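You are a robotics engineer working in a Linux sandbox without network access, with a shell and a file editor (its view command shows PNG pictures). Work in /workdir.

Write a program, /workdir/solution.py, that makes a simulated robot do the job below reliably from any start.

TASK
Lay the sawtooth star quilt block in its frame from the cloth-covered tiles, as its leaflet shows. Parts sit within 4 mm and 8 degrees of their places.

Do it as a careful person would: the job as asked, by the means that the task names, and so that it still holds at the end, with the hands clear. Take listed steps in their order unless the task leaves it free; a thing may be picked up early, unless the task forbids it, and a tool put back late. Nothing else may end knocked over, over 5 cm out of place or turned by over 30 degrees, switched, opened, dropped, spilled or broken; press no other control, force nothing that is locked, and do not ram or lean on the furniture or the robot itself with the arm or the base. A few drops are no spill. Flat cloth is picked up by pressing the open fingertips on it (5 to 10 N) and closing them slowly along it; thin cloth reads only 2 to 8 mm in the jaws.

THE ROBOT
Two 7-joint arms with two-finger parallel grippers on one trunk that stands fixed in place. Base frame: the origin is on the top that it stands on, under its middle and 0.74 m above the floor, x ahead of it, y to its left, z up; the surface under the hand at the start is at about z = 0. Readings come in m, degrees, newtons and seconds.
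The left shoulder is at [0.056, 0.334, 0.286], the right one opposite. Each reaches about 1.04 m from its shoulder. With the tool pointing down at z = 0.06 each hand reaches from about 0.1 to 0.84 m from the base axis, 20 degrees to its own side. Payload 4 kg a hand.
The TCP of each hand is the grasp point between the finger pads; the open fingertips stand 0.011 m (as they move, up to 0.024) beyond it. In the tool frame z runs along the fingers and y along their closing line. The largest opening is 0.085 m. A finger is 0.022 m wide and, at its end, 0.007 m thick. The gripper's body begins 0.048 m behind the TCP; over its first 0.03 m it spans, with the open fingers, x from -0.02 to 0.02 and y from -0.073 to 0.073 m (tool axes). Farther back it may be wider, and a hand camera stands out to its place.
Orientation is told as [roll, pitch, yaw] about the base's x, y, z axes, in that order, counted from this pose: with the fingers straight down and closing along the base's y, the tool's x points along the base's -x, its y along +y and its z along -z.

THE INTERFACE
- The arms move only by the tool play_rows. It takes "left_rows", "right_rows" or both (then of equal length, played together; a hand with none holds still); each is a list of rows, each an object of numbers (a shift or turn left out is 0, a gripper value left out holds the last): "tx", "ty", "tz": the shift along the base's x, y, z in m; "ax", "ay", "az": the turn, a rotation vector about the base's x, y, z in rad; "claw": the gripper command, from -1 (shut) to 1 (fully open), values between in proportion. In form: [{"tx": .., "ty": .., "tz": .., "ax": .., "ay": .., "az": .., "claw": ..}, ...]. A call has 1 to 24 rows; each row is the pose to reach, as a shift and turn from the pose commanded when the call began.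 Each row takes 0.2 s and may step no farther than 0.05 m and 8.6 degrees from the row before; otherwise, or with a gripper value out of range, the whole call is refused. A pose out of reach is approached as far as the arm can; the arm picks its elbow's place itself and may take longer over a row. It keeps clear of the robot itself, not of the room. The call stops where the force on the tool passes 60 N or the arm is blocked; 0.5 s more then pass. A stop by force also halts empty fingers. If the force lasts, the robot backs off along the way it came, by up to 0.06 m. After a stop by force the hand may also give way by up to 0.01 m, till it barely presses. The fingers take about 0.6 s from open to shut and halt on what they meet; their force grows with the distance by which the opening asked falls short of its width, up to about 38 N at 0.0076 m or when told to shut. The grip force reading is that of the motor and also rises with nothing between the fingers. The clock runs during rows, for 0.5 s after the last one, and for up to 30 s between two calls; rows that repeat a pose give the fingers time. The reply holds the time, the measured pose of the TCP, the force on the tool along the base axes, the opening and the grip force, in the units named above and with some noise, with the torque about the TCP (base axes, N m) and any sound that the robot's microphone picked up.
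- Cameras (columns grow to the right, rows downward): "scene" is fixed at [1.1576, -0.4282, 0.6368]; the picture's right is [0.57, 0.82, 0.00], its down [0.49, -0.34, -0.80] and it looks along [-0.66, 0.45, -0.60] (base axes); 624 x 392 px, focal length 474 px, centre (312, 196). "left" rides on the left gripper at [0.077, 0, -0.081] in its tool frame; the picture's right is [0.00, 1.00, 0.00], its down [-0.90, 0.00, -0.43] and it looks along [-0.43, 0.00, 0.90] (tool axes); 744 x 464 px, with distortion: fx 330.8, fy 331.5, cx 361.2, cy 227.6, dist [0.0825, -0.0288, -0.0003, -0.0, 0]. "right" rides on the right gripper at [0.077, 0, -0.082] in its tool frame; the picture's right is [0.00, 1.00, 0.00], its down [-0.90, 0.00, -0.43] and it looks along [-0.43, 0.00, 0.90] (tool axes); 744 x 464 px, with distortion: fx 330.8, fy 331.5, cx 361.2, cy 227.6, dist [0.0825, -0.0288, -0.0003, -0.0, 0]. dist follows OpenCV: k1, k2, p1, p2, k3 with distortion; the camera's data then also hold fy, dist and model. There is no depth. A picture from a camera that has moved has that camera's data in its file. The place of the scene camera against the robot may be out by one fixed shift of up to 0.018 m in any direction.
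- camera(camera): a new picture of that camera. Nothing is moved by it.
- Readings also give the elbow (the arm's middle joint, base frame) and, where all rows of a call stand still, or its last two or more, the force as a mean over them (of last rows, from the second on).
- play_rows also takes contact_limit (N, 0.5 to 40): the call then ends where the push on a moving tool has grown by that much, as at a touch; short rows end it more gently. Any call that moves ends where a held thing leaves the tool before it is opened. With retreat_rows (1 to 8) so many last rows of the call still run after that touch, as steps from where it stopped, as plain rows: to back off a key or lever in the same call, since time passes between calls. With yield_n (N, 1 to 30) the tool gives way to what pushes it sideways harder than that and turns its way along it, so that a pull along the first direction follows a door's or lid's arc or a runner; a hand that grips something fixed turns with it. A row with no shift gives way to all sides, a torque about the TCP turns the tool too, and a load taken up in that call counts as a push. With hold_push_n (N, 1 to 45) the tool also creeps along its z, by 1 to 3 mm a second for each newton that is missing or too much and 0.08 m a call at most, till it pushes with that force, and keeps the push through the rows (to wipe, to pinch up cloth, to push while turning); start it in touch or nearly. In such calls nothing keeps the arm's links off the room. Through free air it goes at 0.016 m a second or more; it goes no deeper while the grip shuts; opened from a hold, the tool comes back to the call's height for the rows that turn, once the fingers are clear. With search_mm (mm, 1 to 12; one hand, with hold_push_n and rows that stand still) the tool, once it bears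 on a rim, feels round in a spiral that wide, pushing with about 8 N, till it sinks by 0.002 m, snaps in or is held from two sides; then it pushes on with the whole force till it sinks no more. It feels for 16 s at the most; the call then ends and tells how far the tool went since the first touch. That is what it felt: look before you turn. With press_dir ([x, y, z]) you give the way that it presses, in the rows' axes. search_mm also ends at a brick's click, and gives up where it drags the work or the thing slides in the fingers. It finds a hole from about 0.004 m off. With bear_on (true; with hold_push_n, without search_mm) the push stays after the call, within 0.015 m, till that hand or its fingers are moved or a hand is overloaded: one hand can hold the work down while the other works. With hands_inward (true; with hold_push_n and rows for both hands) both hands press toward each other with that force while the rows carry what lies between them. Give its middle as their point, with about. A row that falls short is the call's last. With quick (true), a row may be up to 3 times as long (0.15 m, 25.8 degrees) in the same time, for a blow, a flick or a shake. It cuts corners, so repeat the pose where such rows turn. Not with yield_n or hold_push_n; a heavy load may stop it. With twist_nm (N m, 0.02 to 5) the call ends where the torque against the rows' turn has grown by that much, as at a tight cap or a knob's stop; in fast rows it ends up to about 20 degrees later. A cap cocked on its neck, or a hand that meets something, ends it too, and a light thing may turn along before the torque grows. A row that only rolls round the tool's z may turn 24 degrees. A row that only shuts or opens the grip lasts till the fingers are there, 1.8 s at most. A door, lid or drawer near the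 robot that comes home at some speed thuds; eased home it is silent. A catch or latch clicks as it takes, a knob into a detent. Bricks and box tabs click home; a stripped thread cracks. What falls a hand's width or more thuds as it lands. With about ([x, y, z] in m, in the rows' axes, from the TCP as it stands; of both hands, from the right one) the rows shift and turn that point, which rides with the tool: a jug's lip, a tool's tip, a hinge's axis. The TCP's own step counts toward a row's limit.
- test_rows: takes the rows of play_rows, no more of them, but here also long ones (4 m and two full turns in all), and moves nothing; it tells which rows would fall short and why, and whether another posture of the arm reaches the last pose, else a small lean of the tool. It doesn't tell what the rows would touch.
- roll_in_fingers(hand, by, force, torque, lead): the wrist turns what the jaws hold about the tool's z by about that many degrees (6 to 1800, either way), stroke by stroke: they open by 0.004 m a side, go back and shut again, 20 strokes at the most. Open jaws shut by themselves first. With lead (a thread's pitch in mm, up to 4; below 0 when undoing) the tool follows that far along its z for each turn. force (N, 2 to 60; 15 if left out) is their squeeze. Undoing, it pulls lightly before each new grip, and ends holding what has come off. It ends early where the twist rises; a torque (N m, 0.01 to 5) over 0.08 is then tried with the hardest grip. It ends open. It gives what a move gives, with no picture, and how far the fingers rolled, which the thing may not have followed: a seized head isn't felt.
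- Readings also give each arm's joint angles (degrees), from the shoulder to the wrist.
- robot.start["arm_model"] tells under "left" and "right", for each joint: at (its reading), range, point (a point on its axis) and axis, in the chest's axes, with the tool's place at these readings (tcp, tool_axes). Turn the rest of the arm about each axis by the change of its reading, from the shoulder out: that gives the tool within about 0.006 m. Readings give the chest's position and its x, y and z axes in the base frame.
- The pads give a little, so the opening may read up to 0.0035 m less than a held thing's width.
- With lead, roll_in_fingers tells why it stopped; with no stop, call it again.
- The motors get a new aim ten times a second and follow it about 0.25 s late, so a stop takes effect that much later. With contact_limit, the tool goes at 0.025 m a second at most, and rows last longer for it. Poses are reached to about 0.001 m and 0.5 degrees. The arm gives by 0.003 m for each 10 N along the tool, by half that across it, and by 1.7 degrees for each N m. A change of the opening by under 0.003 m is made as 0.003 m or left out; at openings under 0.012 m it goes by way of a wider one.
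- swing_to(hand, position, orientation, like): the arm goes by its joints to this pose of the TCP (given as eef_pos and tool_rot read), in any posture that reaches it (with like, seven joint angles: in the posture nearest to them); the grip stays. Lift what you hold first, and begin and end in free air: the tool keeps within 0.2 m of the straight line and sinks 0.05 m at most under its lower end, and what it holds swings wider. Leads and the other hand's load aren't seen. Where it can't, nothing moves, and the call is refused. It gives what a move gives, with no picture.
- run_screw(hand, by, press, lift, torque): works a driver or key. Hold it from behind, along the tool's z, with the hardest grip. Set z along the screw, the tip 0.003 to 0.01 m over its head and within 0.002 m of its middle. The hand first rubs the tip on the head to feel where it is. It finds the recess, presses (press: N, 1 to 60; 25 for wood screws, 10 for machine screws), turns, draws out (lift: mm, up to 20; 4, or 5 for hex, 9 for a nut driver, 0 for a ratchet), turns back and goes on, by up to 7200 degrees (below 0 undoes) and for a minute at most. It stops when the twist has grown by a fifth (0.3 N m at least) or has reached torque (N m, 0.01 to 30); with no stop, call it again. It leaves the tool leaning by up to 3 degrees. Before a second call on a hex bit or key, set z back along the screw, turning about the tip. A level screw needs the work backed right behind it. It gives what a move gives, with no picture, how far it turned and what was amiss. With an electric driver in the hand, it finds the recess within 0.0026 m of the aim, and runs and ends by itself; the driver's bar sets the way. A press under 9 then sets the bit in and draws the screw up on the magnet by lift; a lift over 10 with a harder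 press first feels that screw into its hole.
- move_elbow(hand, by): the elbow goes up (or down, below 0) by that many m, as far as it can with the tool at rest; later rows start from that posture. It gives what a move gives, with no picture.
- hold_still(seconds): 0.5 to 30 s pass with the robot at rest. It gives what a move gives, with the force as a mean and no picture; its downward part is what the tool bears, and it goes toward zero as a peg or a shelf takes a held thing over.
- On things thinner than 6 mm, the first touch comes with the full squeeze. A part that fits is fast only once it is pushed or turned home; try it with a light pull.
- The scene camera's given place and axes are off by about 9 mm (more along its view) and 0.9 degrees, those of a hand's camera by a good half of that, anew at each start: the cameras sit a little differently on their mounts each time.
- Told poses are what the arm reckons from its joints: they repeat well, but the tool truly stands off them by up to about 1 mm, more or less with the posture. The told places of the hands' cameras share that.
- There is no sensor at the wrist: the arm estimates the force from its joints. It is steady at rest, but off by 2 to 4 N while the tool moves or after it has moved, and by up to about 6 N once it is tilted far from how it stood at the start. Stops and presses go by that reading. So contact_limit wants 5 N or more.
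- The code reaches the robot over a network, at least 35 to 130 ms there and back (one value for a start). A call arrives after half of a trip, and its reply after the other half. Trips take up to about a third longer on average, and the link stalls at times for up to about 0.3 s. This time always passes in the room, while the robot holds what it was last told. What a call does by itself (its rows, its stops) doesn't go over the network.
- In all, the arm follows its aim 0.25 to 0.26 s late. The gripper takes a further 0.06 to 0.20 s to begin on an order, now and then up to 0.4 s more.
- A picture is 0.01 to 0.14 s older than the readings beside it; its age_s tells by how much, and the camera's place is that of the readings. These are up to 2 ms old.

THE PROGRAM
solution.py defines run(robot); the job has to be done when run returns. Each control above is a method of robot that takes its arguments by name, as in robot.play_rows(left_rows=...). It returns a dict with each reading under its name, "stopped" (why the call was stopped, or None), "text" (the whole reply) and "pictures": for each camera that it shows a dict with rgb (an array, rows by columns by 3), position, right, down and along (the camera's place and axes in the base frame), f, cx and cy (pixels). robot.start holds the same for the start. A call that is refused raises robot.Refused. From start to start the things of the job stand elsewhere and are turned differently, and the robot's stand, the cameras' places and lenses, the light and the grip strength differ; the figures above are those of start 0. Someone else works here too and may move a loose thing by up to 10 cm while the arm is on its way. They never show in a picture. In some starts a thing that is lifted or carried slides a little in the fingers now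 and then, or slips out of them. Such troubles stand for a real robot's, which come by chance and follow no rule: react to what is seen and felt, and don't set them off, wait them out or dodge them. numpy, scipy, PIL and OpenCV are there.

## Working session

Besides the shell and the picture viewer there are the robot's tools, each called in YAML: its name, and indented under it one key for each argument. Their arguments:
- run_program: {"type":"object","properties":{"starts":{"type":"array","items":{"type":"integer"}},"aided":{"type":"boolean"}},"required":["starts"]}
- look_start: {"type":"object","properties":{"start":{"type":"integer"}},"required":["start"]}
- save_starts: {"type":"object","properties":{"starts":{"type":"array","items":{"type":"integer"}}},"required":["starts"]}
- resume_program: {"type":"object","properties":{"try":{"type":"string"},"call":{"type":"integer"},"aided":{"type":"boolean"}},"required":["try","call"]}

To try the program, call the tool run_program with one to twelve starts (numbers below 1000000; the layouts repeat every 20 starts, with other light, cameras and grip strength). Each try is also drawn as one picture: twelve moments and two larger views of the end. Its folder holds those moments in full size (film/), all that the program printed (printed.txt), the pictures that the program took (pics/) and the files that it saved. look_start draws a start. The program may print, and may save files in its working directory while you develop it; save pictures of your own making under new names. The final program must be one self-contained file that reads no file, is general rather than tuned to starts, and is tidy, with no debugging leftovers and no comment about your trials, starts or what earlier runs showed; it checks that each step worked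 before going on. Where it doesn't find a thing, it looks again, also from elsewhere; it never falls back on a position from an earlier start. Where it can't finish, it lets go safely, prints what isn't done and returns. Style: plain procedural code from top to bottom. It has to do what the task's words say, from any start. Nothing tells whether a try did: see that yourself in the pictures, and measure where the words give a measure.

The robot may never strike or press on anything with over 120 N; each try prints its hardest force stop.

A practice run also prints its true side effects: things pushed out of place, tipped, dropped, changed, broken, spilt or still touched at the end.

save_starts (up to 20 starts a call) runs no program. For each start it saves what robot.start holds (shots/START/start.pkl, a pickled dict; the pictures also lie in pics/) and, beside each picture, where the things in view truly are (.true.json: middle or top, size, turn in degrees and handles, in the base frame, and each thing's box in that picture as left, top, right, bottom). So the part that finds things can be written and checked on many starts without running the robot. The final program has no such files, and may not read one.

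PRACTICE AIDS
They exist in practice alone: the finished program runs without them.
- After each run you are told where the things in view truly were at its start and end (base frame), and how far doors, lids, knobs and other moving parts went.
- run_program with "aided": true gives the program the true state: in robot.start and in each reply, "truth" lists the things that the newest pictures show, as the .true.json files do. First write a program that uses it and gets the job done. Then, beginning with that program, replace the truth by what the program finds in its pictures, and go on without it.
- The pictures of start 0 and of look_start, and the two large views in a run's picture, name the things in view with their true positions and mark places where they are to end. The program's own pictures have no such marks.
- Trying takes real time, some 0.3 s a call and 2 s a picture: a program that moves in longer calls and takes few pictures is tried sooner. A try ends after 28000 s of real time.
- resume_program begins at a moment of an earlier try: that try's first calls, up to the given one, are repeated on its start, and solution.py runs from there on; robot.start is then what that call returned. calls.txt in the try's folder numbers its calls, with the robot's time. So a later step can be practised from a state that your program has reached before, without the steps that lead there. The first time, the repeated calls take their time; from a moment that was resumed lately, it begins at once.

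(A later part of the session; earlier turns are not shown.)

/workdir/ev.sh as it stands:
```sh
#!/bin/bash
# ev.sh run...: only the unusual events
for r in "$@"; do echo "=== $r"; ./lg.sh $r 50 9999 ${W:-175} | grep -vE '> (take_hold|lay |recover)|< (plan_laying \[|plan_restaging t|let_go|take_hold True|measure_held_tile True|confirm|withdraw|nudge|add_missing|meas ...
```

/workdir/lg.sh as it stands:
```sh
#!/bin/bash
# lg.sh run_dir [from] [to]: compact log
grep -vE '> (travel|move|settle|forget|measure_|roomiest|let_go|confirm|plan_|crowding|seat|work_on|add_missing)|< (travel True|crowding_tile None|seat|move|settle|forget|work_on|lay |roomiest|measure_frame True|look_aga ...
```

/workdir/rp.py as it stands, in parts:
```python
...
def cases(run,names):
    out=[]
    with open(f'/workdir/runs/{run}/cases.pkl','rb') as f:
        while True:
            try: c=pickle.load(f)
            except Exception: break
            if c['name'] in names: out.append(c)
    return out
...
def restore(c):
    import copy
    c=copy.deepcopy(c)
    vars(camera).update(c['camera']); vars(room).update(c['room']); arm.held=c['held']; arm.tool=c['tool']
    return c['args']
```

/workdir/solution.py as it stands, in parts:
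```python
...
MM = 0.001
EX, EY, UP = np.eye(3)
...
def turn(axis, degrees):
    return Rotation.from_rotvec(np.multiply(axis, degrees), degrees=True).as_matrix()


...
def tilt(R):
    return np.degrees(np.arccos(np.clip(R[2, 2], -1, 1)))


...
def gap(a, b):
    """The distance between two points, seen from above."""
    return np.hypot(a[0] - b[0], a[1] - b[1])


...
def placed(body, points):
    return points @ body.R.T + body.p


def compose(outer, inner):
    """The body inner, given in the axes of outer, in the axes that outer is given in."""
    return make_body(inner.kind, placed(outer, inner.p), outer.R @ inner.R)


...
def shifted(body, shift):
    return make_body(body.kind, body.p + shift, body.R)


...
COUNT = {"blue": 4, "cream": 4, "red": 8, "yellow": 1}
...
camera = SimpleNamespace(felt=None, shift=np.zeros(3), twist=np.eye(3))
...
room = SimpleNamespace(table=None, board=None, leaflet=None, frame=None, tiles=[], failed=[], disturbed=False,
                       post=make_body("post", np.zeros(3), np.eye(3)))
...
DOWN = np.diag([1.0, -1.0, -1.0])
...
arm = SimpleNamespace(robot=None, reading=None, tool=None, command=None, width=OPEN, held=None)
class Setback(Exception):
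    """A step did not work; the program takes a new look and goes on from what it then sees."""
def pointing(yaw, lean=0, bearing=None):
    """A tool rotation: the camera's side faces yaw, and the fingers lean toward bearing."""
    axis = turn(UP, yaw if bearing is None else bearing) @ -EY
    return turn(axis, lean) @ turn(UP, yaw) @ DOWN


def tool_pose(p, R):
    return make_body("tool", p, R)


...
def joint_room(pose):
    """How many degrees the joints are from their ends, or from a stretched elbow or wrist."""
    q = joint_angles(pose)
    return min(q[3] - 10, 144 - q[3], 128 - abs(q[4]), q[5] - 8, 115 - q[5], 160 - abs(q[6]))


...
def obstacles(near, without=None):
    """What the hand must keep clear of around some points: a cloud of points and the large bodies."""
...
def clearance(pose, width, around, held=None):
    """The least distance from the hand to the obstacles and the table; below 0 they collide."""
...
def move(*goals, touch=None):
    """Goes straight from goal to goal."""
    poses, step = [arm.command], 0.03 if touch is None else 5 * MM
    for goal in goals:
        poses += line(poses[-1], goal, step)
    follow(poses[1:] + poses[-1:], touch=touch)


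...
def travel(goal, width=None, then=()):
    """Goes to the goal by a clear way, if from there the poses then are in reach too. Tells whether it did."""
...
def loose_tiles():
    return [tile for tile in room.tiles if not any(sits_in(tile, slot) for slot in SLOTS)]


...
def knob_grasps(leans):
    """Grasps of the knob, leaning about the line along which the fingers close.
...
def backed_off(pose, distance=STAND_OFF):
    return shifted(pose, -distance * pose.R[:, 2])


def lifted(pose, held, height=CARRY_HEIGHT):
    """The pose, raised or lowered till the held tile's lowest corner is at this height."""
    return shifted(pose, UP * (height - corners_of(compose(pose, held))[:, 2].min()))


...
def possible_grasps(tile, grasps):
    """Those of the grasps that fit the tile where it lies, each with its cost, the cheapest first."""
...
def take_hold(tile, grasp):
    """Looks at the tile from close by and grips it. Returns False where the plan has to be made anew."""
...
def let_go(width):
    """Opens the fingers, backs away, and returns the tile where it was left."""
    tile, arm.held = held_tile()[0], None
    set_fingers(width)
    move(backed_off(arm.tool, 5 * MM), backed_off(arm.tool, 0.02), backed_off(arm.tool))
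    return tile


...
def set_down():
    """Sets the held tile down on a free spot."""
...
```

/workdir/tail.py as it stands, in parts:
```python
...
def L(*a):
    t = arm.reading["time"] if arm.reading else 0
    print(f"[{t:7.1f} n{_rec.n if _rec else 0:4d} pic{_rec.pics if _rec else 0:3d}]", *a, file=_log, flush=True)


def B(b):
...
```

run_program:
  starts: [238,218,240,242,247,250,251,252,254,258,261,263]

```text
start 238: the program ran to its end; ended at 480 s after 332 calls; force stops 0; side effects: none; picture: runs/013_start238/film.png
truly, at the start (base frame, m): block frame middle [0.533, 0.032, 0.016], turned -1.0 degrees; large square tile middle [0.721, 0.105, 0.021], turned 120.0 degrees; small square tile middle [0.12, 0.156, 0.021], turned -28.0 degrees; large triangle tile middle [0.796, -0.02, 0.021], turned -136.0 degrees; small triangle tile middle [0.223, 0.169, 0.021], turned -100.0 degrees; small triangle tile middle [0.115, -0.047, 0.021], turned -99.0 degrees; small square tile middle [0.171, -0.019, 0.021], turned -171.0 degrees; large triangle tile middle [0.862, -0.115, 0.021], turned -96.0 degrees; small triangle tile middle [0.254, 0.045, 0.021], turned 6.0 degrees; small triangle tile middle [0.283, -0.074, 0.021], turned 132.0 degrees; small square tile middle [0.325, 0.149, 0.021], turned 117.0 degrees; large triangle tile middle [0.854, 0.178, 0.018], turned 68.0 degrees; small triangle tile middle [0.434, 0.194, 0.019], turned -169.0 degrees; small triangle tile middle [0.41, -0.18, 0.013], turned 55.0 degrees; small square tile middle [0.387, 0.11, 0.021], turned 14.0 degrees; large triangle tile middle [0.887, 0.048, 0.021], turned 93.0 degrees
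truly, at the end (base frame, m): block frame middle [0.533, 0.032, 0.016], turned -1.0 degrees; large square tile middle [0.533, 0.032, 0.028], turned 179.0 degrees; small square tile middle [0.593, 0.088, 0.028], turned 179.0 degrees; large triangle tile middle [0.535, 0.09, 0.028], turned 179.0 degrees; small triangle tile middle [0.592, 0.051, 0.028], turned -91.0 degrees; small triangle tile middle [0.515, 0.091, 0.028], turned -1.0 degrees; small square tile middle [0.475, -0.025, 0.028], turned 178.0 degrees; large triangle tile middle [0.475, 0.033, 0.028], turned -92.0 degrees; small triangle tile middle [0.591, 0.011, 0.028], turned -2.0 degrees; small triangle tile middle [0.476, 0.053, 0.028], turned 179.0 degrees; small square tile middle [0.59, -0.027, 0.028], turned 88.0 degrees; large triangle tile middle [0.533, -0.026, 0.028], turned -1.0 degrees; small triangle tile middle [0.552, -0.027, 0.028], turned 179.0 degrees; small triangle tile middle [0.475, 0.013, 0.028], turned 89.0 degrees; small square tile middle [0.477, 0.091, 0.028], turned -1.0 degrees; large triangle tile middle [0.591, 0.031, 0.028], turned 89.0 degrees

start 218: the program ran to its end; ended at 497 s after 341 calls; force stops 0; side effects: none; picture: runs/013_start218/film.png
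truly, at the start (base frame, m): block frame middle [0.533, 0.032, 0.016], turned -1.0 degrees; large square tile middle [0.721, 0.106, 0.021], turned 120.0 degrees; small square tile middle [0.12, 0.156, 0.021], turned -28.0 degrees; large triangle tile middle [0.796, -0.019, 0.021], turned -136.0 degrees; small triangle tile middle [0.223, 0.17, 0.021], turned -100.0 degrees; small triangle tile middle [0.115, -0.047, 0.021], turned -99.0 degrees; small square tile middle [0.171, -0.019, 0.021], turned -171.0 degrees; large triangle tile middle [0.862, -0.115, 0.021], turned -96.0 degrees; small triangle tile middle [0.254, 0.045, 0.021], turned 6.0 degrees; small triangle tile middle [0.283, -0.074, 0.021], turned 132.0 degrees; small square tile middle [0.325, 0.149, 0.021], turned 117.0 degrees; large triangle tile middle [0.854, 0.178, 0.018], turned 68.0 degrees; small triangle tile middle [0.434, 0.194, 0.019], turned -169.0 degrees; small triangle tile middle [0.41, -0.179, 0.013], turned 55.0 degrees; small square tile middle [0.387, 0.11, 0.021], turned 14.0 degrees; large triangle tile middle [0.887, 0.049, 0.021], turned 93.0 degrees
truly, at the end (base frame, m): block frame middle [0.533, 0.032, 0.016], turned -1.0 degrees; large square tile middle [0.533, 0.032, 0.028], turned 179.0 degrees; small square tile middle [0.592, 0.088, 0.028], turned 179.0 degrees; large triangle tile middle [0.534, 0.09, 0.028], turned 179.0 degrees; small triangle tile middle [0.591, 0.051, 0.028], turned -90.0 degrees; small triangle tile middle [0.514, 0.091, 0.028], turned -1.0 degrees; small square tile middle [0.474, -0.024, 0.028], turned 179.0 degrees; large triangle tile middle [0.475, 0.033, 0.028], turned -92.0 degrees; small triangle tile middle [0.59, 0.01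, 0.028], turned -1.0 degrees; small triangle tile middle [0.475, 0.054, 0.028], turned 178.0 degrees; small square tile middle [0.589, -0.027, 0.028], turned 89.0 degrees; large triangle tile middle [0.532, -0.026, 0.028], turned -1.0 degrees; small triangle tile middle [0.551, -0.026, 0.028], turned 179.0 degrees; small triangle tile middle [0.474, 0.014, 0.028], turned 89.0 degrees; small square tile middle [0.477, 0.091, 0.028], turned -1.0 degrees; large triangle tile middle [0.591, 0.031, 0.028], turned 89.0 degrees

start 240: the program ran to its end; ended at 563 s after 412 calls; force stops 0; side effects: none; picture: runs/013_start240/film.png
truly, at the start (base frame, m): block frame middle [0.54, 0.035, 0.016], turned 0.0 degrees; large square tile middle [0.715, 0.09, 0.021], turned 6.0 degrees; small square tile middle [0.265, 0.119, 0.021], turned 36.0 degrees; large triangle tile middle [0.715, -0.012, 0.021], turned -6.0 degrees; small triangle tile middle [0.081, 0.178, 0.017], turned 177.0 degrees; small triangle tile middle [0.226, -0.135, 0.013], turned 27.0 degrees; small square tile middle [0.179, 0.187, 0.018], turned -22.0 degrees; large triangle tile middle [0.861, -0.043, 0.021], turned -126.0 degrees; small triangle tile middle [0.261, 0.041, 0.021], turned 7.0 degrees; small triangle tile middle [0.472, -0.093, 0.021], turned -12.0 degrees; small square tile middle [0.326, 0.131, 0.021], turned -11.0 degrees; large triangle tile middle [0.882, 0.059, 0.021], turned 161.0 degrees; small triangle tile middle [0.329, 0.042, 0.021], turned 14.0 degrees; small triangle tile middle [0.379, -0.112, 0.019], turned 146.0 degrees; small square tile middle [0.409, 0.136, 0.021], turned 148.0 degrees; large triangle tile middle [0.85, 0.125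, 0.021], turned -3.0 degrees
truly, at the end (base frame, m): block frame middle [0.539, 0.035, 0.016], turned 0.0 degrees; large square tile middle [0.54, 0.035, 0.028], turned 90.0 degrees; small square tile middle [0.481, -0.022, 0.028], turned 0.0 degrees; large triangle tile middle [0.539, -0.023, 0.028], turned 0.0 degrees; small triangle tile middle [0.559, 0.093, 0.028], turned 90.0 degrees; small triangle tile middle [0.597, 0.054, 0.028], turned -90.0 degrees; small square tile middle [0.597, 0.093, 0.028], turned -90.0 degrees; large triangle tile middle [0.54, 0.093, 0.028], turned 180.0 degrees; small triangle tile middle [0.481, 0.016, 0.028], turned 90.0 degrees; small triangle tile middle [0.519, 0.093, 0.028], turned 0.0 degrees; small square tile middle [0.596, -0.023, 0.028], turned 0.0 degrees; large triangle tile middle [0.481, 0.035, 0.028], turned -90.0 degrees; small triangle tile middle [0.597, 0.016, 0.028], turned 0.0 degrees; small triangle tile middle [0.481, 0.055, 0.028], turned 179.0 degrees; small square tile middle [0.481, 0.093, 0.028], turned 180.0 degrees; large triangle tile middle [0.597, 0.035, 0.028], turned 90.0 degrees
Setback: the tile slipped out of the fingers

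start 242: the program ran to its end; ended at 499 s after 341 calls; force stops 0; side effects: none; picture: runs/013_start242/film.png
truly, at the start (base frame, m): block frame middle [0.551, 0.075, 0.016], turned 101.0 degrees; large square tile middle [0.715, 0.09, 0.021], turned 6.0 degrees; small square tile middle [0.103, 0.007, 0.019], turned -80.0 degrees; large triangle tile middle [0.811, 0.053, 0.021], turned 28.0 degrees; small triangle tile middle [0.084, 0.167, 0.0], turned 71.0 degrees; small triangle tile middle [0.165, -0.073, 0.021], turned -61.0 degrees; small square tile middle [0.308, 0.169, 0.021], turned 14.0 degrees; large triangle tile middle [0.864, -0.06, 0.021], turned 78.0 degrees; small triangle tile middle [0.245, 0.099, 0.021], turned -122.0 degrees; small triangle tile middle [0.288, -0.271, 0.013], turned -132.0 degrees; small square tile middle [0.323, 0.11, 0.021], turned 6.0 degrees; large triangle tile middle [0.794, 0.142, 0.021], turned -98.0 degrees; small triangle tile middle [0.329, 0.042, 0.021], turned 14.0 degrees; small triangle tile middle [0.312, -0.131, 0.012], turned -144.0 degrees; small square tile middle [0.392, 0.11, 0.021], turned 15.0 degrees; large triangle tile middle [0.879, 0.143, 0.021], turned 60.0 degrees
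truly, at the end (base frame, m): block frame middle [0.551, 0.075, 0.016], turned 101.0 degrees; large square tile middle [0.552, 0.075, 0.028], turned 101.0 degrees; small square tile middle [0.597, 0.143, 0.028], turned -169.0 degrees; large triangle tile middle [0.562, 0.019, 0.028], turned 11.0 degrees; small triangle tile middle [0.583, 0.022, 0.028], turned -169.0 degrees; small triangle tile middle [0.559, 0.137, 0.028], turned 99.0 degrees; small square tile middle [0.619, 0.03, 0.028], turned 11.0 degrees; large triangle tile middle [0.608, 0.087, 0.028], turned 101.0 degrees; small triangle tile middle [0.491, 0.084, 0.028], turned -169.0 degrees; small triangle tile middle [0.612, 0.067, 0.028], turned 11.0 degrees; small square tile middle [0.506, 0.008, 0.028], turned 11.0 degrees; large triangle tile middle [0.54, 0.132, 0.028], turned -169.0 degrees; small triangle tile middle [0.544, 0.015, 0.028], turned -79.0 degrees; small triangle tile middle [0.604, 0.106, 0.028], turned -79.0 degrees; small square tile middle [0.484, 0.121, 0.028], turned 11.0 degrees; large triangle tile middle [0.495, 0.064, 0.028], turned -79.0 degrees

start 247: the program ran to its end; ended at 489 s after 362 calls; force stops 0; side effects: none; picture: runs/013_start247/film.png
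truly, at the start (base frame, m): block frame middle [0.54, 0.035, 0.016], turned 0.0 degrees; large square tile middle [0.699, 0.116, 0.021], turned 140.0 degrees; small square tile middle [0.267, 0.191, 0.017], turned -85.0 degrees; large triangle tile middle [0.733, -0.015, 0.021], turned -25.0 degrees; small triangle tile middle [0.154, 0.159, 0.021], turned -169.0 degrees; small triangle tile middle [0.359, -0.135, 0.013], turned -101.0 degrees; small square tile middle [0.103, 0.012, 0.02], turned 139.0 degrees; large triangle tile middle [0.871, -0.069, 0.021], turned 79.0 degrees; small triangle tile middle [0.209, 0.016, 0.021], turned 161.0 degrees; small triangle tile middle [0.248, -0.087, 0.021], turned -10.0 degrees; small square tile middle [0.323, 0.11, 0.021], turned 6.0 degrees; large triangle tile middle [0.94, 0.027, 0.021], turned -142.0 degrees; small triangle tile middle [0.468, 0.166, 0.021], turned -12.0 degrees; small triangle tile middle [0.33, -0.031, 0.021], turned 4.0 degrees; small square tile middle [0.379, 0.158, 0.021], turned -167.0 degrees; large triangle tile middle [0.841, 0.135, 0.021], turned -158.0 degrees
truly, at the end (base frame, m): block frame middle [0.54, 0.035, 0.016], turned 0.0 degrees; large square tile middle [0.54, 0.035, 0.028], turned -180.0 degrees; small square tile middle [0.598, 0.093, 0.028], turned -180.0 degrees; large triangle tile middle [0.541, -0.022, 0.028], turned 0.0 degrees; small triangle tile middle [0.561, 0.093, 0.028], turned 90.0 degrees; small triangle tile middle [0.56, -0.023, 0.028], turned 180.0 degrees; small square tile middle [0.598, -0.022, 0.028], turned -90.0 degrees; large triangle tile middle [0.54, 0.093, 0.028], turned 180.0 degrees; small triangle tile middle [0.482, 0.056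, 0.028], turned 180.0 degrees; small triangle tile middle [0.482, 0.016, 0.028], turned 90.0 degrees; small square tile middle [0.483, -0.022, 0.028], turned 0.0 degrees; large triangle tile middle [0.598, 0.036, 0.028], turned 90.0 degrees; small triangle tile middle [0.52, 0.093, 0.028], turned 0.0 degrees; small triangle tile middle [0.598, 0.016, 0.028], turned 0.0 degrees; small square tile middle [0.482, 0.093, 0.028], turned 180.0 degrees; large triangle tile middle [0.482, 0.035, 0.028], turned -90.0 degrees
Setback: the tile slipped out of the fingers
Setback: the tile slipped out of the fingers

start 250: the program ran to its end; ended at 510 s after 360 calls; force stops 0; side effects: none; picture: runs/013_start250/film.png
truly, at the start (base frame, m): block frame middle [0.54, 0.035, 0.016], turned 0.0 degrees; large square tile middle [0.704, 0.085, 0.021], turned -88.0 degrees; small square tile middle [0.105, -0.006, 0.02], turned 26.0 degrees; large triangle tile middle [0.715, -0.012, 0.021], turned -6.0 degrees; small triangle tile middle [0.115, 0.071, 0.021], turned -131.0 degrees; small triangle tile middle [0.149, -0.129, 0.013], turned -99.0 degrees; small square tile middle [0.134, 0.141, 0.021], turned 115.0 degrees; large triangle tile middle [0.901, -0.101, 0.021], turned -72.0 degrees; small triangle tile middle [0.206, 0.167, 0.021], turned 146.0 degrees; small triangle tile middle [0.334, -0.106, 0.013], turned 45.0 degrees; small square tile middle [0.323, 0.11, 0.021], turned 6.0 degrees; large triangle tile middle [0.82, 0.007, 0.021], turned 28.0 degrees; small triangle tile middle [0.329, 0.042, 0.021], turned 14.0 degrees; small triangle tile middle [0.205, -0.132, 0.012], turned -154.0 degrees; small square tile middle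 [0.617, 0.174, 0.021], turned -14.0 degrees; large triangle tile middle [0.938, 0.055, 0.021], turned -76.0 degrees
truly, at the end (base frame, m): block frame middle [0.54, 0.035, 0.016], turned 0.0 degrees; large square tile middle [0.539, 0.035, 0.028], turned 0.0 degrees; small square tile middle [0.598, -0.023, 0.028], turned -90.0 degrees; large triangle tile middle [0.541, -0.023, 0.028], turned 0.0 degrees; small triangle tile middle [0.56, -0.022, 0.028], turned -180.0 degrees; small triangle tile middle [0.521, -0.023, 0.028], turned -91.0 degrees; small square tile middle [0.482, -0.022, 0.028], turned 90.0 degrees; large triangle tile middle [0.598, 0.036, 0.028], turned 90.0 degrees; small triangle tile middle [0.482, 0.055, 0.028], turned 180.0 degrees; small triangle tile middle [0.482, 0.016, 0.028], turned 90.0 degrees; small square tile middle [0.482, 0.093, 0.028], turned 0.0 degrees; large triangle tile middle [0.54, 0.093, 0.028], turned 180.0 degrees; small triangle tile middle [0.598, 0.015, 0.028], turned 0.0 degrees; small triangle tile middle [0.597, 0.055, 0.028], turned -89.0 degrees; small square tile middle [0.598, 0.093, 0.028], turned 0.0 degrees; large triangle tile middle [0.482, 0.036, 0.028], turned -90.0 degrees
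Setback: the tile slipped out of the fingers

start 251: the program ran to its end; ended at 422 s after 295 calls; force stops 0; side effects: none; picture: runs/013_start251/film.png
truly, at the start (base frame, m): block frame middle [0.49, 0.034, 0.016], turned 0.0 degrees; large square tile middle [0.665, 0.088, 0.021], turned 6.0 degrees; small square tile middle [0.045, 0.083, 0.018], turned -147.0 degrees; large triangle tile middle [0.88, 0.058, 0.021], turned 69.0 degrees; small triangle tile middle [0.138, -0.018, 0.021], turned -174.0 degrees; small triangle tile middle [0.261, -0.048, 0.021], turned 178.0 degrees; small square tile middle [0.101, 0.154, 0.021], turned -99.0 degrees; large triangle tile middle [0.807, -0.07, 0.021], turned 66.0 degrees; small triangle tile middle [0.165, 0.11, 0.021], turned 125.0 degrees; small triangle tile middle [0.373, -0.211, 0.013], turned -77.0 degrees; small square tile middle [0.334, 0.105, 0.021], turned -99.0 degrees; large triangle tile middle [0.79, 0.033, 0.021], turned 2.0 degrees; small triangle tile middle [0.363, 0.032, 0.021], turned -93.0 degrees; small triangle tile middle [0.126, -0.117, 0.021], turned 122.0 degrees; small square tile middle [0.269, 0.047, 0.021], turned -24.0 degrees; large triangle tile middle [0.855, 0.146, 0.021], turned -17.0 degrees
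truly, at the end (base frame, m): block frame middle [0.49, 0.035, 0.016], turned 0.0 degrees; large square tile middle [0.489, 0.035, 0.028], turned 90.0 degrees; small square tile middle [0.548, 0.092, 0.028], turned -90.0 degrees; large triangle tile middle [0.489, -0.023, 0.028], turned 0.0 degrees; small triangle tile middle [0.431, 0.014, 0.028], turned 91.0 degrees; small triangle tile middle [0.432, 0.055, 0.028], turned 180.0 degrees; small square tile middle [0.547, -0.024, 0.028], turned -90.0 degrees; large triangle tile middle [0.49, 0.093, 0.028], turned 180.0 degrees; small triangle tile middle [0.548, 0.014, 0.028], turned -1.0 degrees; small triangle tile middle [0.47, 0.093, 0.028], turned 0.0 degrees; small square tile middle [0.433, 0.093, 0.028], turned -90.0 degrees; large triangle tile middle [0.548, 0.034, 0.028], turned 90.0 degrees; small triangle tile middle [0.548, 0.054, 0.028], turned -90.0 degrees; small triangle tile middle [0.47, -0.023, 0.028], turned -90.0 degrees; small square tile middle [0.432, -0.023, 0.028], turned 1.0 degrees; large triangle tile middle [0.432, 0.035, 0.028], turned -90.0 degrees

start 252: the program ran to its end; ended at 513 s after 357 calls; force stops 0; side effects: none; picture: runs/013_start252/film.png
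truly, at the start (base frame, m): block frame middle [0.551, 0.034, 0.016], turned 0.0 degrees; large square tile middle [0.744, 0.127, 0.021], turned -68.0 degrees; small square tile middle [0.14, 0.158, 0.021], turned 127.0 degrees; large triangle tile middle [0.742, -0.01, 0.021], turned -77.0 degrees; small triangle tile middle [0.306, 0.021, 0.021], turned 63.0 degrees; small triangle tile middle [0.371, -0.056, 0.021], turned 171.0 degrees; small square tile middle [0.293, 0.102, 0.021], turned -4.0 degrees; large triangle tile middle [0.807, -0.142, 0.015], turned 114.0 degrees; small triangle tile middle [0.12, 0.078, 0.022], turned -49.0 degrees; small triangle tile middle [0.123, -0.021, 0.021], turned 70.0 degrees; small square tile middle [0.501, 0.17, 0.021], turned -87.0 degrees; large triangle tile middle [0.826, -0.002, 0.021], turned -162.0 degrees; small triangle tile middle [0.348, 0.096, 0.021], turned 106.0 degrees; small triangle tile middle [0.292, -0.136, 0.0], turned 175.0 degrees; small square tile middle [0.336, 0.167, 0.021], turned 176.0 degrees; large triangle tile middle [0.854, 0.187, 0.019], turned 92.0 degrees
truly, at the end (base frame, m): block frame middle [0.552, 0.034, 0.016], turned 0.0 degrees; large square tile middle [0.552, 0.035, 0.028], turned 0.0 degrees; small square tile middle [0.609, 0.093, 0.028], turned 0.0 degrees; large triangle tile middle [0.552, -0.024, 0.028], turned 0.0 degrees; small triangle tile middle [0.61, 0.015, 0.028], turned 0.0 degrees; small triangle tile middle [0.571, -0.022, 0.028], turned -177.0 degrees; small square tile middle [0.494, -0.023, 0.028], turned 1.0 degrees; large triangle tile middle [0.552, 0.092, 0.028], turned -180.0 degrees; small triangle tile middle [0.61, 0.055, 0.028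], turned -88.0 degrees; small triangle tile middle [0.572, 0.092, 0.028], turned 90.0 degrees; small square tile middle [0.494, 0.092, 0.028], turned -90.0 degrees; large triangle tile middle [0.494, 0.035, 0.028], turned -90.0 degrees; small triangle tile middle [0.494, 0.015, 0.028], turned 90.0 degrees; small triangle tile middle [0.533, -0.024, 0.028], turned -90.0 degrees; small square tile middle [0.61, -0.023, 0.028], turned -180.0 degrees; large triangle tile middle [0.61, 0.035, 0.028], turned 90.0 degrees
Setback: the tile slipped out of the fingers

start 254: the program ran to its end; ended at 430 s after 311 calls; force stops 0; side effects: none; picture: runs/013_start254/film.png
truly, at the start (base frame, m): block frame middle [0.501, 0.076, 0.016], turned -79.0 degrees; large square tile middle [0.681, 0.086, 0.021], turned 10.0 degrees; small square tile middle [0.07, 0.159, 0.021], turned -69.0 degrees; large triangle tile middle [0.665, -0.012, 0.021], turned -6.0 degrees; small triangle tile middle [0.233, -0.254, 0.013], turned -148.0 degrees; small square tile middle [0.14, 0.137, 0.021], turned -93.0 degrees; large triangle tile middle [0.825, -0.125, 0.016], turned 116.0 degrees; small triangle tile middle [0.196, 0.199, 0.013], turned 103.0 degrees; small triangle tile middle [0.362, -0.186, 0.013], turned -146.0 degrees; small square tile middle [0.338, 0.173, 0.021], turned -96.0 degrees; large triangle tile middle [0.877, 0.11, 0.021], turned -52.0 degrees; small triangle tile middle [0.279, 0.042, 0.021], turned 14.0 degrees; small square tile middle [0.268, 0.112, 0.021], turned 14.0 degrees; large triangle tile middle [0.795, 0.087, 0.021], turned 68.0 degrees; small triangle tile middle [0.354, 0.074, 0.021], turned -174.0 degrees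; small triangle tile middle [0.348, -0.03, 0.021], turned 11.0 degrees
truly, at the end (base frame, m): block frame middle [0.501, 0.077, 0.016], turned -79.0 degrees; large square tile middle [0.501, 0.076, 0.028], turned 101.0 degrees; small square tile middle [0.547, 0.144, 0.028], turned -169.0 degrees; large triangle tile middle [0.512, 0.021, 0.028], turned 11.0 degrees; small triangle tile middle [0.441, 0.086, 0.028], turned -169.0 degrees; small triangle tile middle [0.492, 0.017, 0.028], turned -78.0 degrees; small square tile middle [0.569, 0.032, 0.028], turned -79.0 degrees; large triangle tile middle [0.558, 0.088, 0.028], turned 101.0 degrees; small triangle tile middle [0.51, 0.137, 0.028], turned 101.0 degrees; small triangle tile middle [0.448, 0.046, 0.028], turned 102.0 degrees; small square tile middle [0.433, 0.123, 0.028], turned -79.0 degrees; large triangle tile middle [0.444, 0.067, 0.028], turned -79.0 degrees; small triangle tile middle [0.561, 0.069, 0.028], turned 11.0 degrees; small triangle tile middle [0.554, 0.107, 0.028], turned -80.0 degrees; small square tile middle [0.455, 0.009, 0.028], turned 11.0 degrees; large triangle tile middle [0.49, 0.134, 0.028], turned -169.0 degrees
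Setback: the fingers did not shut on the tile as they should

start 258: the program ran to its end; ended at 596 s after 401 calls; force stops 0; side effects: none; picture: runs/013_start258/film.png
truly, at the start (base frame, m): block frame middle [0.533, 0.032, 0.016], turned -1.0 degrees; large square tile middle [0.721, 0.105, 0.021], turned 120.0 degrees; small square tile middle [0.12, 0.156, 0.021], turned -28.0 degrees; large triangle tile middle [0.796, -0.02, 0.021], turned -136.0 degrees; small triangle tile middle [0.223, 0.169, 0.021], turned -100.0 degrees; small triangle tile middle [0.115, -0.047, 0.021], turned -99.0 degrees; small square tile middle [0.171, -0.019, 0.021], turned -171.0 degrees; large triangle tile middle [0.862, -0.115, 0.021], turned -96.0 degrees; small triangle tile middle [0.254, 0.045, 0.021], turned 6.0 degrees; small triangle tile middle [0.283, -0.074, 0.021], turned 132.0 degrees; small square tile middle [0.325, 0.149, 0.021], turned 117.0 degrees; large triangle tile middle [0.854, 0.178, 0.018], turned 68.0 degrees; small triangle tile middle [0.434, 0.194, 0.019], turned -169.0 degrees; small triangle tile middle [0.41, -0.18, 0.013], turned 55.0 degrees; small square tile middle [0.387, 0.11, 0.021], turned 14.0 degrees; large triangle tile middle [0.887, 0.048, 0.021], turned 93.0 degrees
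truly, at the end (base frame, m): block frame middle [0.533, 0.032, 0.016], turned -1.0 degrees; large square tile middle [0.533, 0.032, 0.028], turned 179.0 degrees; small square tile middle [0.592, 0.088, 0.028], turned 179.0 degrees; large triangle tile middle [0.535, 0.09, 0.028], turned 179.0 degrees; small triangle tile middle [0.592, 0.05, 0.028], turned -91.0 degrees; small triangle tile middle [0.555, 0.089, 0.028], turned 90.0 degrees; small square tile middle [0.474, -0.024, 0.028], turned 178.0 degrees; large triangle tile middle [0.476, 0.033, 0.028], turned -91.0 degrees; small triangle tile middle [0.515, 0.091, 0.028], turned -2.0 degrees; small triangle tile middle [0.475, 0.054, 0.028], turned 179.0 degrees; small square tile middle [0.59, -0.027, 0.028], turned 89.0 degrees; large triangle tile middle [0.532, -0.026, 0.028], turned -2.0 degrees; small triangle tile middle [0.552, -0.027, 0.028], turned 179.0 degrees; small triangle tile middle [0.474, 0.014, 0.028], turned 89.0 degrees; small square tile middle [0.476, 0.091, 0.028], turned -1.0 degrees; large triangle tile middle [0.591, 0.031, 0.028], turned 89.0 degrees
Setback: the tile slipped out of the fingers
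Setback: the tile slipped out of the fingers

start 261: the program ran to its end; ended at 519 s after 360 calls; force stops 0; side effects: none; picture: runs/013_start261/film.png
truly, at the start (base frame, m): block frame middle [0.54, 0.035, 0.016], turned 0.0 degrees; large square tile middle [0.741, 0.081, 0.021], turned 8.0 degrees; small square tile middle [0.147, 0.093, 0.021], turned -95.0 degrees; large triangle tile middle [0.715, -0.012, 0.021], turned -6.0 degrees; small triangle tile middle [0.247, 0.051, 0.021], turned 24.0 degrees; small triangle tile middle [0.211, -0.128, 0.017], turned -27.0 degrees; small square tile middle [0.254, 0.11, 0.021], turned -3.0 degrees; large triangle tile middle [0.912, -0.089, 0.021], turned -98.0 degrees; small triangle tile middle [0.096, 0.157, 0.017], turned 89.0 degrees; small triangle tile middle [0.242, -0.044, 0.021], turned -30.0 degrees; small square tile middle [0.388, 0.149, 0.021], turned 130.0 degrees; large triangle tile middle [0.819, 0.188, 0.019], turned -88.0 degrees; small triangle tile middle [0.329, 0.042, 0.021], turned 14.0 degrees; small triangle tile middle [0.383, -0.216, 0.013], turned 161.0 degrees; small square tile middle [0.582, 0.165, 0.021], turned 158.0 degrees; large triangle tile middle [0.87, 0.049, 0.021], turned 129.0 degrees
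truly, at the end (base frame, m): block frame middle [0.54, 0.035, 0.016], turned 0.0 degrees; large square tile middle [0.54, 0.035, 0.028], turned 90.0 degrees; small square tile middle [0.597, -0.022, 0.028], turned 0.0 degrees; large triangle tile middle [0.54, -0.022, 0.028], turned 0.0 degrees; small triangle tile middle [0.483, 0.016, 0.028], turned 90.0 degrees; small triangle tile middle [0.56, -0.022, 0.028], turned 179.0 degrees; small square tile middle [0.483, -0.022, 0.028], turned 0.0 degrees; large triangle tile middle [0.598, 0.036, 0.028], turned 90.0 degrees; small triangle tile middle [0.561, 0.093, 0.028], turned 90.0 degrees; small triangle tile middle [0.598, 0.055, 0.028], turned -90.0 degrees; small square tile middle [0.482, 0.093, 0.028], turned 90.0 degrees; large triangle tile middle [0.482, 0.036, 0.028], turned -90.0 degrees; small triangle tile middle [0.52, 0.094, 0.028], turned 0.0 degrees; small triangle tile middle [0.482, 0.056, 0.028], turned -180.0 degrees; small square tile middle [0.598, 0.093, 0.028], turned -180.0 degrees; large triangle tile middle [0.54, 0.093, 0.028], turned -180.0 degrees
Setback: the tile slipped out of the fingers

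start 263: the program ran to its end; ended at 459 s after 311 calls; force stops 0; side effects: none; picture: runs/013_start263/film.png
truly, at the start (base frame, m): block frame middle [0.54, 0.035, 0.016], turned 0.0 degrees; large square tile middle [0.745, 0.09, 0.021], turned -114.0 degrees; small square tile middle [0.264, 0.096, 0.021], turned 179.0 degrees; large triangle tile middle [0.715, -0.012, 0.021], turned -6.0 degrees; small triangle tile middle [0.242, 0.032, 0.021], turned 44.0 degrees; small triangle tile middle [0.209, -0.119, 0.018], turned -2.0 degrees; small square tile middle [0.206, 0.186, 0.019], turned -128.0 degrees; large triangle tile middle [0.901, -0.109, 0.02], turned 49.0 degrees; small triangle tile middle [0.126, 0.097, 0.021], turned -105.0 degrees; small triangle tile middle [0.112, -0.08, 0.021], turned -137.0 degrees; small square tile middle [0.323, 0.11, 0.021], turned 6.0 degrees; large triangle tile middle [0.919, -0.007, 0.021], turned 62.0 degrees; small triangle tile middle [0.338, 0.163, 0.021], turned 95.0 degrees; small triangle tile middle [0.293, -0.112, 0.019], turned 77.0 degrees; small square tile middle [0.403, 0.119, 0.021], turned -130.0 degrees; large triangle tile middle [0.867, 0.146, 0.021], turned -158.0 degrees
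truly, at the end (base frame, m): block frame middle [0.54, 0.035, 0.016], turned 0.0 degrees; large square tile middle [0.54, 0.036, 0.028], turned 180.0 degrees; small square tile middle [0.598, -0.022, 0.028], turned -180.0 degrees; large triangle tile middle [0.54, -0.022, 0.028], turned 0.0 degrees; small triangle tile middle [0.598, 0.016, 0.028], turned 0.0 degrees; small triangle tile middle [0.559, 0.094, 0.028], turned 90.0 degrees; small square tile middle [0.598, 0.093, 0.028], turned -180.0 degrees; large triangle tile middle [0.54, 0.093, 0.028], turned -180.0 degrees; small triangle tile middle [0.482, 0.055, 0.028], turned 180.0 degrees; small triangle tile middle [0.598, 0.056, 0.028], turned -90.0 degrees; small square tile middle [0.483, -0.023, 0.028], turned 0.0 degrees; large triangle tile middle [0.598, 0.036, 0.028], turned 90.0 degrees; small triangle tile middle [0.482, 0.016, 0.028], turned 90.0 degrees; small triangle tile middle [0.559, -0.022, 0.028], turned -180.0 degrees; small square tile middle [0.483, 0.093, 0.028], turned 180.0 degrees; large triangle tile middle [0.482, 0.036, 0.028], turned -90.0 degrees
```

```bash
cd /workdir && for r in 240 247 250 252; do ./ev.sh 013_start$r | grep -v test_rows | grep -v take_one; done | cut -c1-190
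```

```text
=== 013_start240
[ 213.3 n 154 pic 37] stop: stopped in row 9 (right hand): the held thing left the tool; the commanded pose is now the measured one F [0.3, -1.4, -0.4] at [0.7406, 0.046, 0.10
[ 219.5 n 157 pic 37] > look_again [0.7439, 0.0562, 0.0866]
[ 265.8 n 191 pic 45] > inspect red(576.9,185.7,11.4 yaw168.5 tilt86.9 q0.62)
[ 283.8 n 202 pic 48] < plan_laying None 
[ 299.7 n 208 pic 49] > set_down
[ 429.4 n 300 pic 69] > inspect red(94.7,170.0,12.6 yaw-1.2 tilt104.6 q0.94)
[ 439.5 n 314 pic 72] < plan_laying None 
[ 439.5 n 324 pic 72] < travel False tool(86.7,170.3,111.3 yaw120 lean10)
[ 439.5 n 324 pic 72] < take_hold False red(94.9,169.5,13.1 yaw-2.9 tilt106.7 q0.79) 
[ 439.5 n 324 pic 72] < plan_laying None 
[ 439.5 n 334 pic 72] < travel False tool(86.7,170.3,111.3 yaw120 lean10)
[ 439.5 n 334 pic 72] < take_hold False red(94.9,169.5,13.1 yaw-2.9 tilt106.7 q0.79) 
[ 439.5 n 334 pic 72] < plan_laying None 
[ 457.6 n 340 pic 73] > set_down
[ 469.9 n 348 pic 75] > inspect red(494.4,-184.2,11.4 yaw-109.9 tilt91.8 q0.75)
[ 477.5 n 357 pic 78] < plan_laying None 
[ 493.5 n 363 pic 79] > set_down
[ 503.5 n 370 pic 81] > look_again [0.4915, -0.1827, 0.0075]
=== 013_start247
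[ 196.6 n 146 pic 36] < plan_laying None 
[ 207.4 n 152 pic 37] > set_down
[ 341.9 n 248 pic 58] > look_again [0.2198, 0.0214, 0.008]
[ 345.9 n 254 pic 60] < take_hold False red(219.8,21.4,8.0 yaw160.5 tilt0.0 q0.00) 
[ 415.9 n 302 pic 70] stop: stopped in row 5 (right hand): the held thing left the tool; the commanded pose is now the measured one F [-0.1, -0.9, 1.7] at [0.6971, 0.1111, 0.0
[ 420.6 n 305 pic 70] > look_again [0.7027, 0.1176, 0.0703]
[ 442.4 n 324 pic 75] stop: stopped in row 5 (right hand): the held thing left the tool; the commanded pose is now the measured one F [0.1, -0.9, 1.7] at [0.6987, 0.1112, 0.09
[ 447.0 n 327 pic 75] > look_again [0.7042, 0.1177, 0.0705]
=== 013_start250
[ 180.4 n 133 pic 33] < plan_laying None 
[ 194.2 n 140 pic 34] > set_down
[ 227.3 n 162 pic 39] < plan_laying None 
[ 237.5 n 168 pic 40] > set_down
[ 440.8 n 310 pic 70] stop: stopped in row 12 (right hand): the held thing left the tool; the commanded pose is now the measured one F [0.6, -1.2, -0.2] at [0.5675, 0.0416, 0.
[ 447.1 n 313 pic 70] > look_again [0.5663, 0.0451, 0.0699]
[ 451.8 n 319 pic 72] < plan_laying None 
[ 462.1 n 325 pic 73] > set_down
=== 013_start252
[ 195.9 n 140 pic 34] stop: stopped in row 4 (right hand): the held thing left the tool; the commanded pose is now the measured one F [-1.9, -0.6, -1.7] at [0.7256, -0.0704, 0
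[ 201.2 n 143 pic 34] > look_again [0.7288, -0.0649, 0.0709]
[ 228.4 n 163 pic 39] < plan_laying None 
[ 240.0 n 169 pic 40] > set_down
[ 376.1 n 265 pic 61] > inspect red(292.5,-123.3,10.8 yaw-140.2 tilt89.2 q0.97)
[ 384.4 n 274 pic 64] < plan_laying None 
[ 403.2 n 281 pic 65] > set_down
```

```bash
cd /workdir && for r in 254 258 261; do ./ev.sh 013_start$r | grep -v test_rows | grep -v take_one; done | cut -c1-190; timeout 400 python fin.py 013_start{238,218,240,242,247,250,251,252,254,258,261,263}
```

```text
=== 013_start254
[ 160.6 n 122 pic 31] ! take_hold Setback: the fingers did not shut on the tile as they should
[ 165.3 n 126 pic 31] > look_again [0.8018, 0.0858, 0.0243]
=== 013_start258
[ 168.2 n 118 pic 30] < plan_laying None 
[ 179.9 n 124 pic 31] > set_down
[ 223.2 n 154 pic 37] stop: stopped in row 8 (right hand): the held thing left the tool; the commanded pose is now the measured one F [0.7, 0.6, 0.7] at [0.605, -0.0186, 0.120
[ 230.0 n 157 pic 37] > look_again [0.6172, -0.0213, 0.0984]
[ 245.6 n 169 pic 41] > inspect cream(670.8,-45.6,25.4 yaw-106.1 tilt119.2 q0.77)
[ 254.0 n 178 pic 44] < plan_laying None 
[ 277.1 n 185 pic 45] > set_down
[ 372.6 n 250 pic 59] > inspect red(443.4,183.9,10.6 yaw-168.9 tilt83.8 q0.76)
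[ 382.5 n 259 pic 62] < plan_laying None 
[ 397.1 n 265 pic 63] > set_down
[ 527.8 n 355 pic 82] stop: stopped in row 4 (right hand): the held thing left the tool; the commanded pose is now the measured one F [0.0, 1.4, -0.3] at [0.1595, -0.0252, 0.0
[ 532.5 n 358 pic 82] > look_again [0.1525, -0.0252, 0.072]
=== 013_start261
[ 176.1 n 131 pic 33] < plan_laying None 
[ 186.4 n 137 pic 34] > set_down
[ 221.8 n 159 pic 39] < plan_laying None 
[ 232.6 n 165 pic 40] > set_down
[ 396.1 n 279 pic 64] stop: stopped in row 6 (right hand): the held thing left the tool; the commanded pose is now the measured one F [-0.8, 0.6, -0.4] at [0.3013, -0.0721, 0.
[ 401.2 n 282 pic 64] > look_again [0.2984, -0.0756, 0.082]
[ 406.5 n 288 pic 66] > inspect red(259.4,-52.9,20.8 yaw88.2 tilt106.1 q0.81)
[ 416.3 n 297 pic 69] < plan_laying None 
[ 432.7 n 303 pic 70] > set_down
013_start238 own 17 [2.  0.6 0. ] truth 0 
013_start218 own 17 [2.1 1.2 0.6] truth 0 
013_start240 own 17 [2.  0.8 0. ] truth 0 
013_start242 own 17 [2.2 1.5 0. ] truth 0 
013_start247 own 17 [2.2 0.4 0. ] truth 0 
013_start250 own 17 [2.2 1.5 0. ] truth 0 
013_start251 own 17 [2.5 1.8 0.7] truth 0 
013_start252 own 17 [2.1 2.4 0. ] truth 0 
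013_start254 own 17 [2.2 0.8 0. ] truth 0 
013_start258 own 17 [2.1 1.2 0. ] truth 0 
013_start261 own 17 [2.2 0.7 0. ] truth 0 
013_start263 own 17 [1.7 0.9 0.2] truth 0 
```

```bash
cd /workdir && cp -r src src_013 && cat > stage.py <<'E'


# ================================================================ practice only: sets tiles down gently in awkward poses
_plan, _rng = None, None
_take_one = take_one


def _staged_pose(mode, held):
    """A feasible tool pose that has the held tile just over a random place."""
    for _ in range(400):
        if mode == "over":
            p = placed(room.frame, np.r_[_rng.uniform(-0.088, 0.088, 2), 0])
            R = pointing(_rng.uniform(0, 360), _rng.uniform(0, 20), _rng.uniform(0, 360))
        else:
            if mode == "topple_in":
                p = placed(room.frame, np.r_[_rng.uniform(-0.05, 0.05, 2), 0])
            elif mode == "topple_by":
                p = placed(room.frame, turn(UP, 90 * _rng.integers(4)) @ [_rng.uniform(0.1, 0.15), _rng.uniform(-0.1, 0.1), 0])
            else:
                p = np.r_[_rng.uniform(0.2, 0.85), _rng.uniform(-0.2, 0.17), 0]
                if gap(p, room.frame.p) < 0.15:
                    continue
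            R = turn(UP, _rng.uniform(0, 360)) @ turn(EY, _rng.uniform(-55, 55)) @ DOWN
            if not 85 < tilt(R @ held.R) < 115:
                continue
        pose = lifted(tool_pose(p - R @ held.p, R), held, 0.05 if mode in ("over", "topple_in") else 0.012)
        if joint_room(lifted(pose, held, 0.008)) > 6 and joint_room(lifted(pose, held)) > 6 and joint_room(backed_off(pose)) > 6 \
                and clearance(pose, 0.03, obstacles(pose.p)) > 3 * MM:
            yield pose


def take_one(tiles, slots):
    global _plan, _rng
    if _plan is None:
        _rng = np.random.default_rng(int(abs(camera.felt[2]) * 1e6))
        modes = ["topple", "topple", "topple_by", "topple_in", "over", "over"]
        _plan = {(kind, int(_rng.integers(1, COUNT[kind] + 1))): modes[_rng.integers(6)] for kind in ("blue", "cream", "red", "red", "yellow")}
        L("STAGE PLAN", _plan)
    key = (tiles[0].kind, len(slots))
    if key in _plan:
        mode = _plan[key]
        for tile in sorted(tiles, key=lambda t: gap(t.p, [0.5, -0.1])):
            grasps = possible_grasps(tile, knob_grasps((0, 10, -10) if mode == "over" else (-50, 50))) if tilt(tile.R) < 20 else []
            if not grasps:
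                continue
            del _plan[key]
            if not take_hold(tile, grasps[_rng.integers(min(len(grasps), 12))]):
                return
            move(*(shifted(arm.command, rise * MM * UP) for rise in (4, 14)), lifted(arm.command, arm.held))
            for pose in islice(_staged_pose(mode, arm.held), 8):
                if travel(lifted(pose, arm.held), then=[lifted(pose, arm.held, 0.01)]):
                    L("STAGE", mode, B(compose(pose, arm.held)))
                    move(lifted(arm.tool, arm.held, -1 * MM), touch=6)
                    let_go(0.03)
                    raise Setback("practice: tile left in an awkward pose (" + mode + ")")
            set_down()
            return
    _take_one(tiles, slots)
E
cat > build.sh <<'E'
#!/bin/bash
# build.sh [final|stage]
cd /workdir
case "$1" in final) cat src/p*.py;; stage) cat src/p*.py tail.py stage.py;; *) cat src/p*.py tail.py;; esac > solution.py
python -c "import ast;ast.parse(open('solution.py').read())" && wc -l solution.py
E
./build.sh stage; cat > t50.py <<'E'
exec(open('rp.py').read())
exec(open('stage.py').read())
run='013_start238'
_rng=np.random.default_rng(1)
for c in cases(run,['work_on'])[::4]:
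    restore(c); 
    tile=min(loose_tiles(),key=lambda t: gap(t.p,[0.5,-0.1]))
    t0=time.time(); g=possible_grasps(tile,knob_grasps((-50,50)))
    print(tile.kind,len(g),[len(list(islice(_staged_pose(m,g[0].held),8))) for m in ("topple","topple_by","topple_in")] if g else None, round(time.time()-t0,1))
E
timeout 300 python t50.py
```

```text
1957 solution.py
red 0 None 0.0
red 0 None 0.0
red 0 None 0.0
red 6 [6, 8, 8] 0.2
yellow 10 [8, 8, 8] 0.1
```

```bash
cd /workdir && sed -i 's/else (-50, 50)))/else (-55, -45, -40, 40, 45, 55)))/; s/_rng.uniform(-55, 55)/_rng.uniform(-60, 60)/' stage.py && sed -i 's/knob_grasps((-50,50))/knob_grasps((-55,-45,-40,40,45,55))/; s/\[::4\]/[::2]/; s/tile=min(loose_tiles(),/tile=min([t for t in loose_tiles() if t.kind==c["args"][0][0].kind],/' t50.py && ./build.sh stage && timeout 300 python t50.py
```

```text
1957 solution.py
blue 116 [4, 5, 8] 0.6
blue 33 [5, 0, 8] 0.5
cream 101 [3, 3, 8] 0.5
cream 134 [8, 3, 8] 0.5
cream 57 [5, 1, 8] 0.3
red 56 [4, 4, 8] 0.4
red 40 [4, 4, 8] 0.5
red 40 [3, 2, 8] 0.5
red 21 [5, 7, 8] 0.4
red 22 [2, 5, 8] 0.4
```

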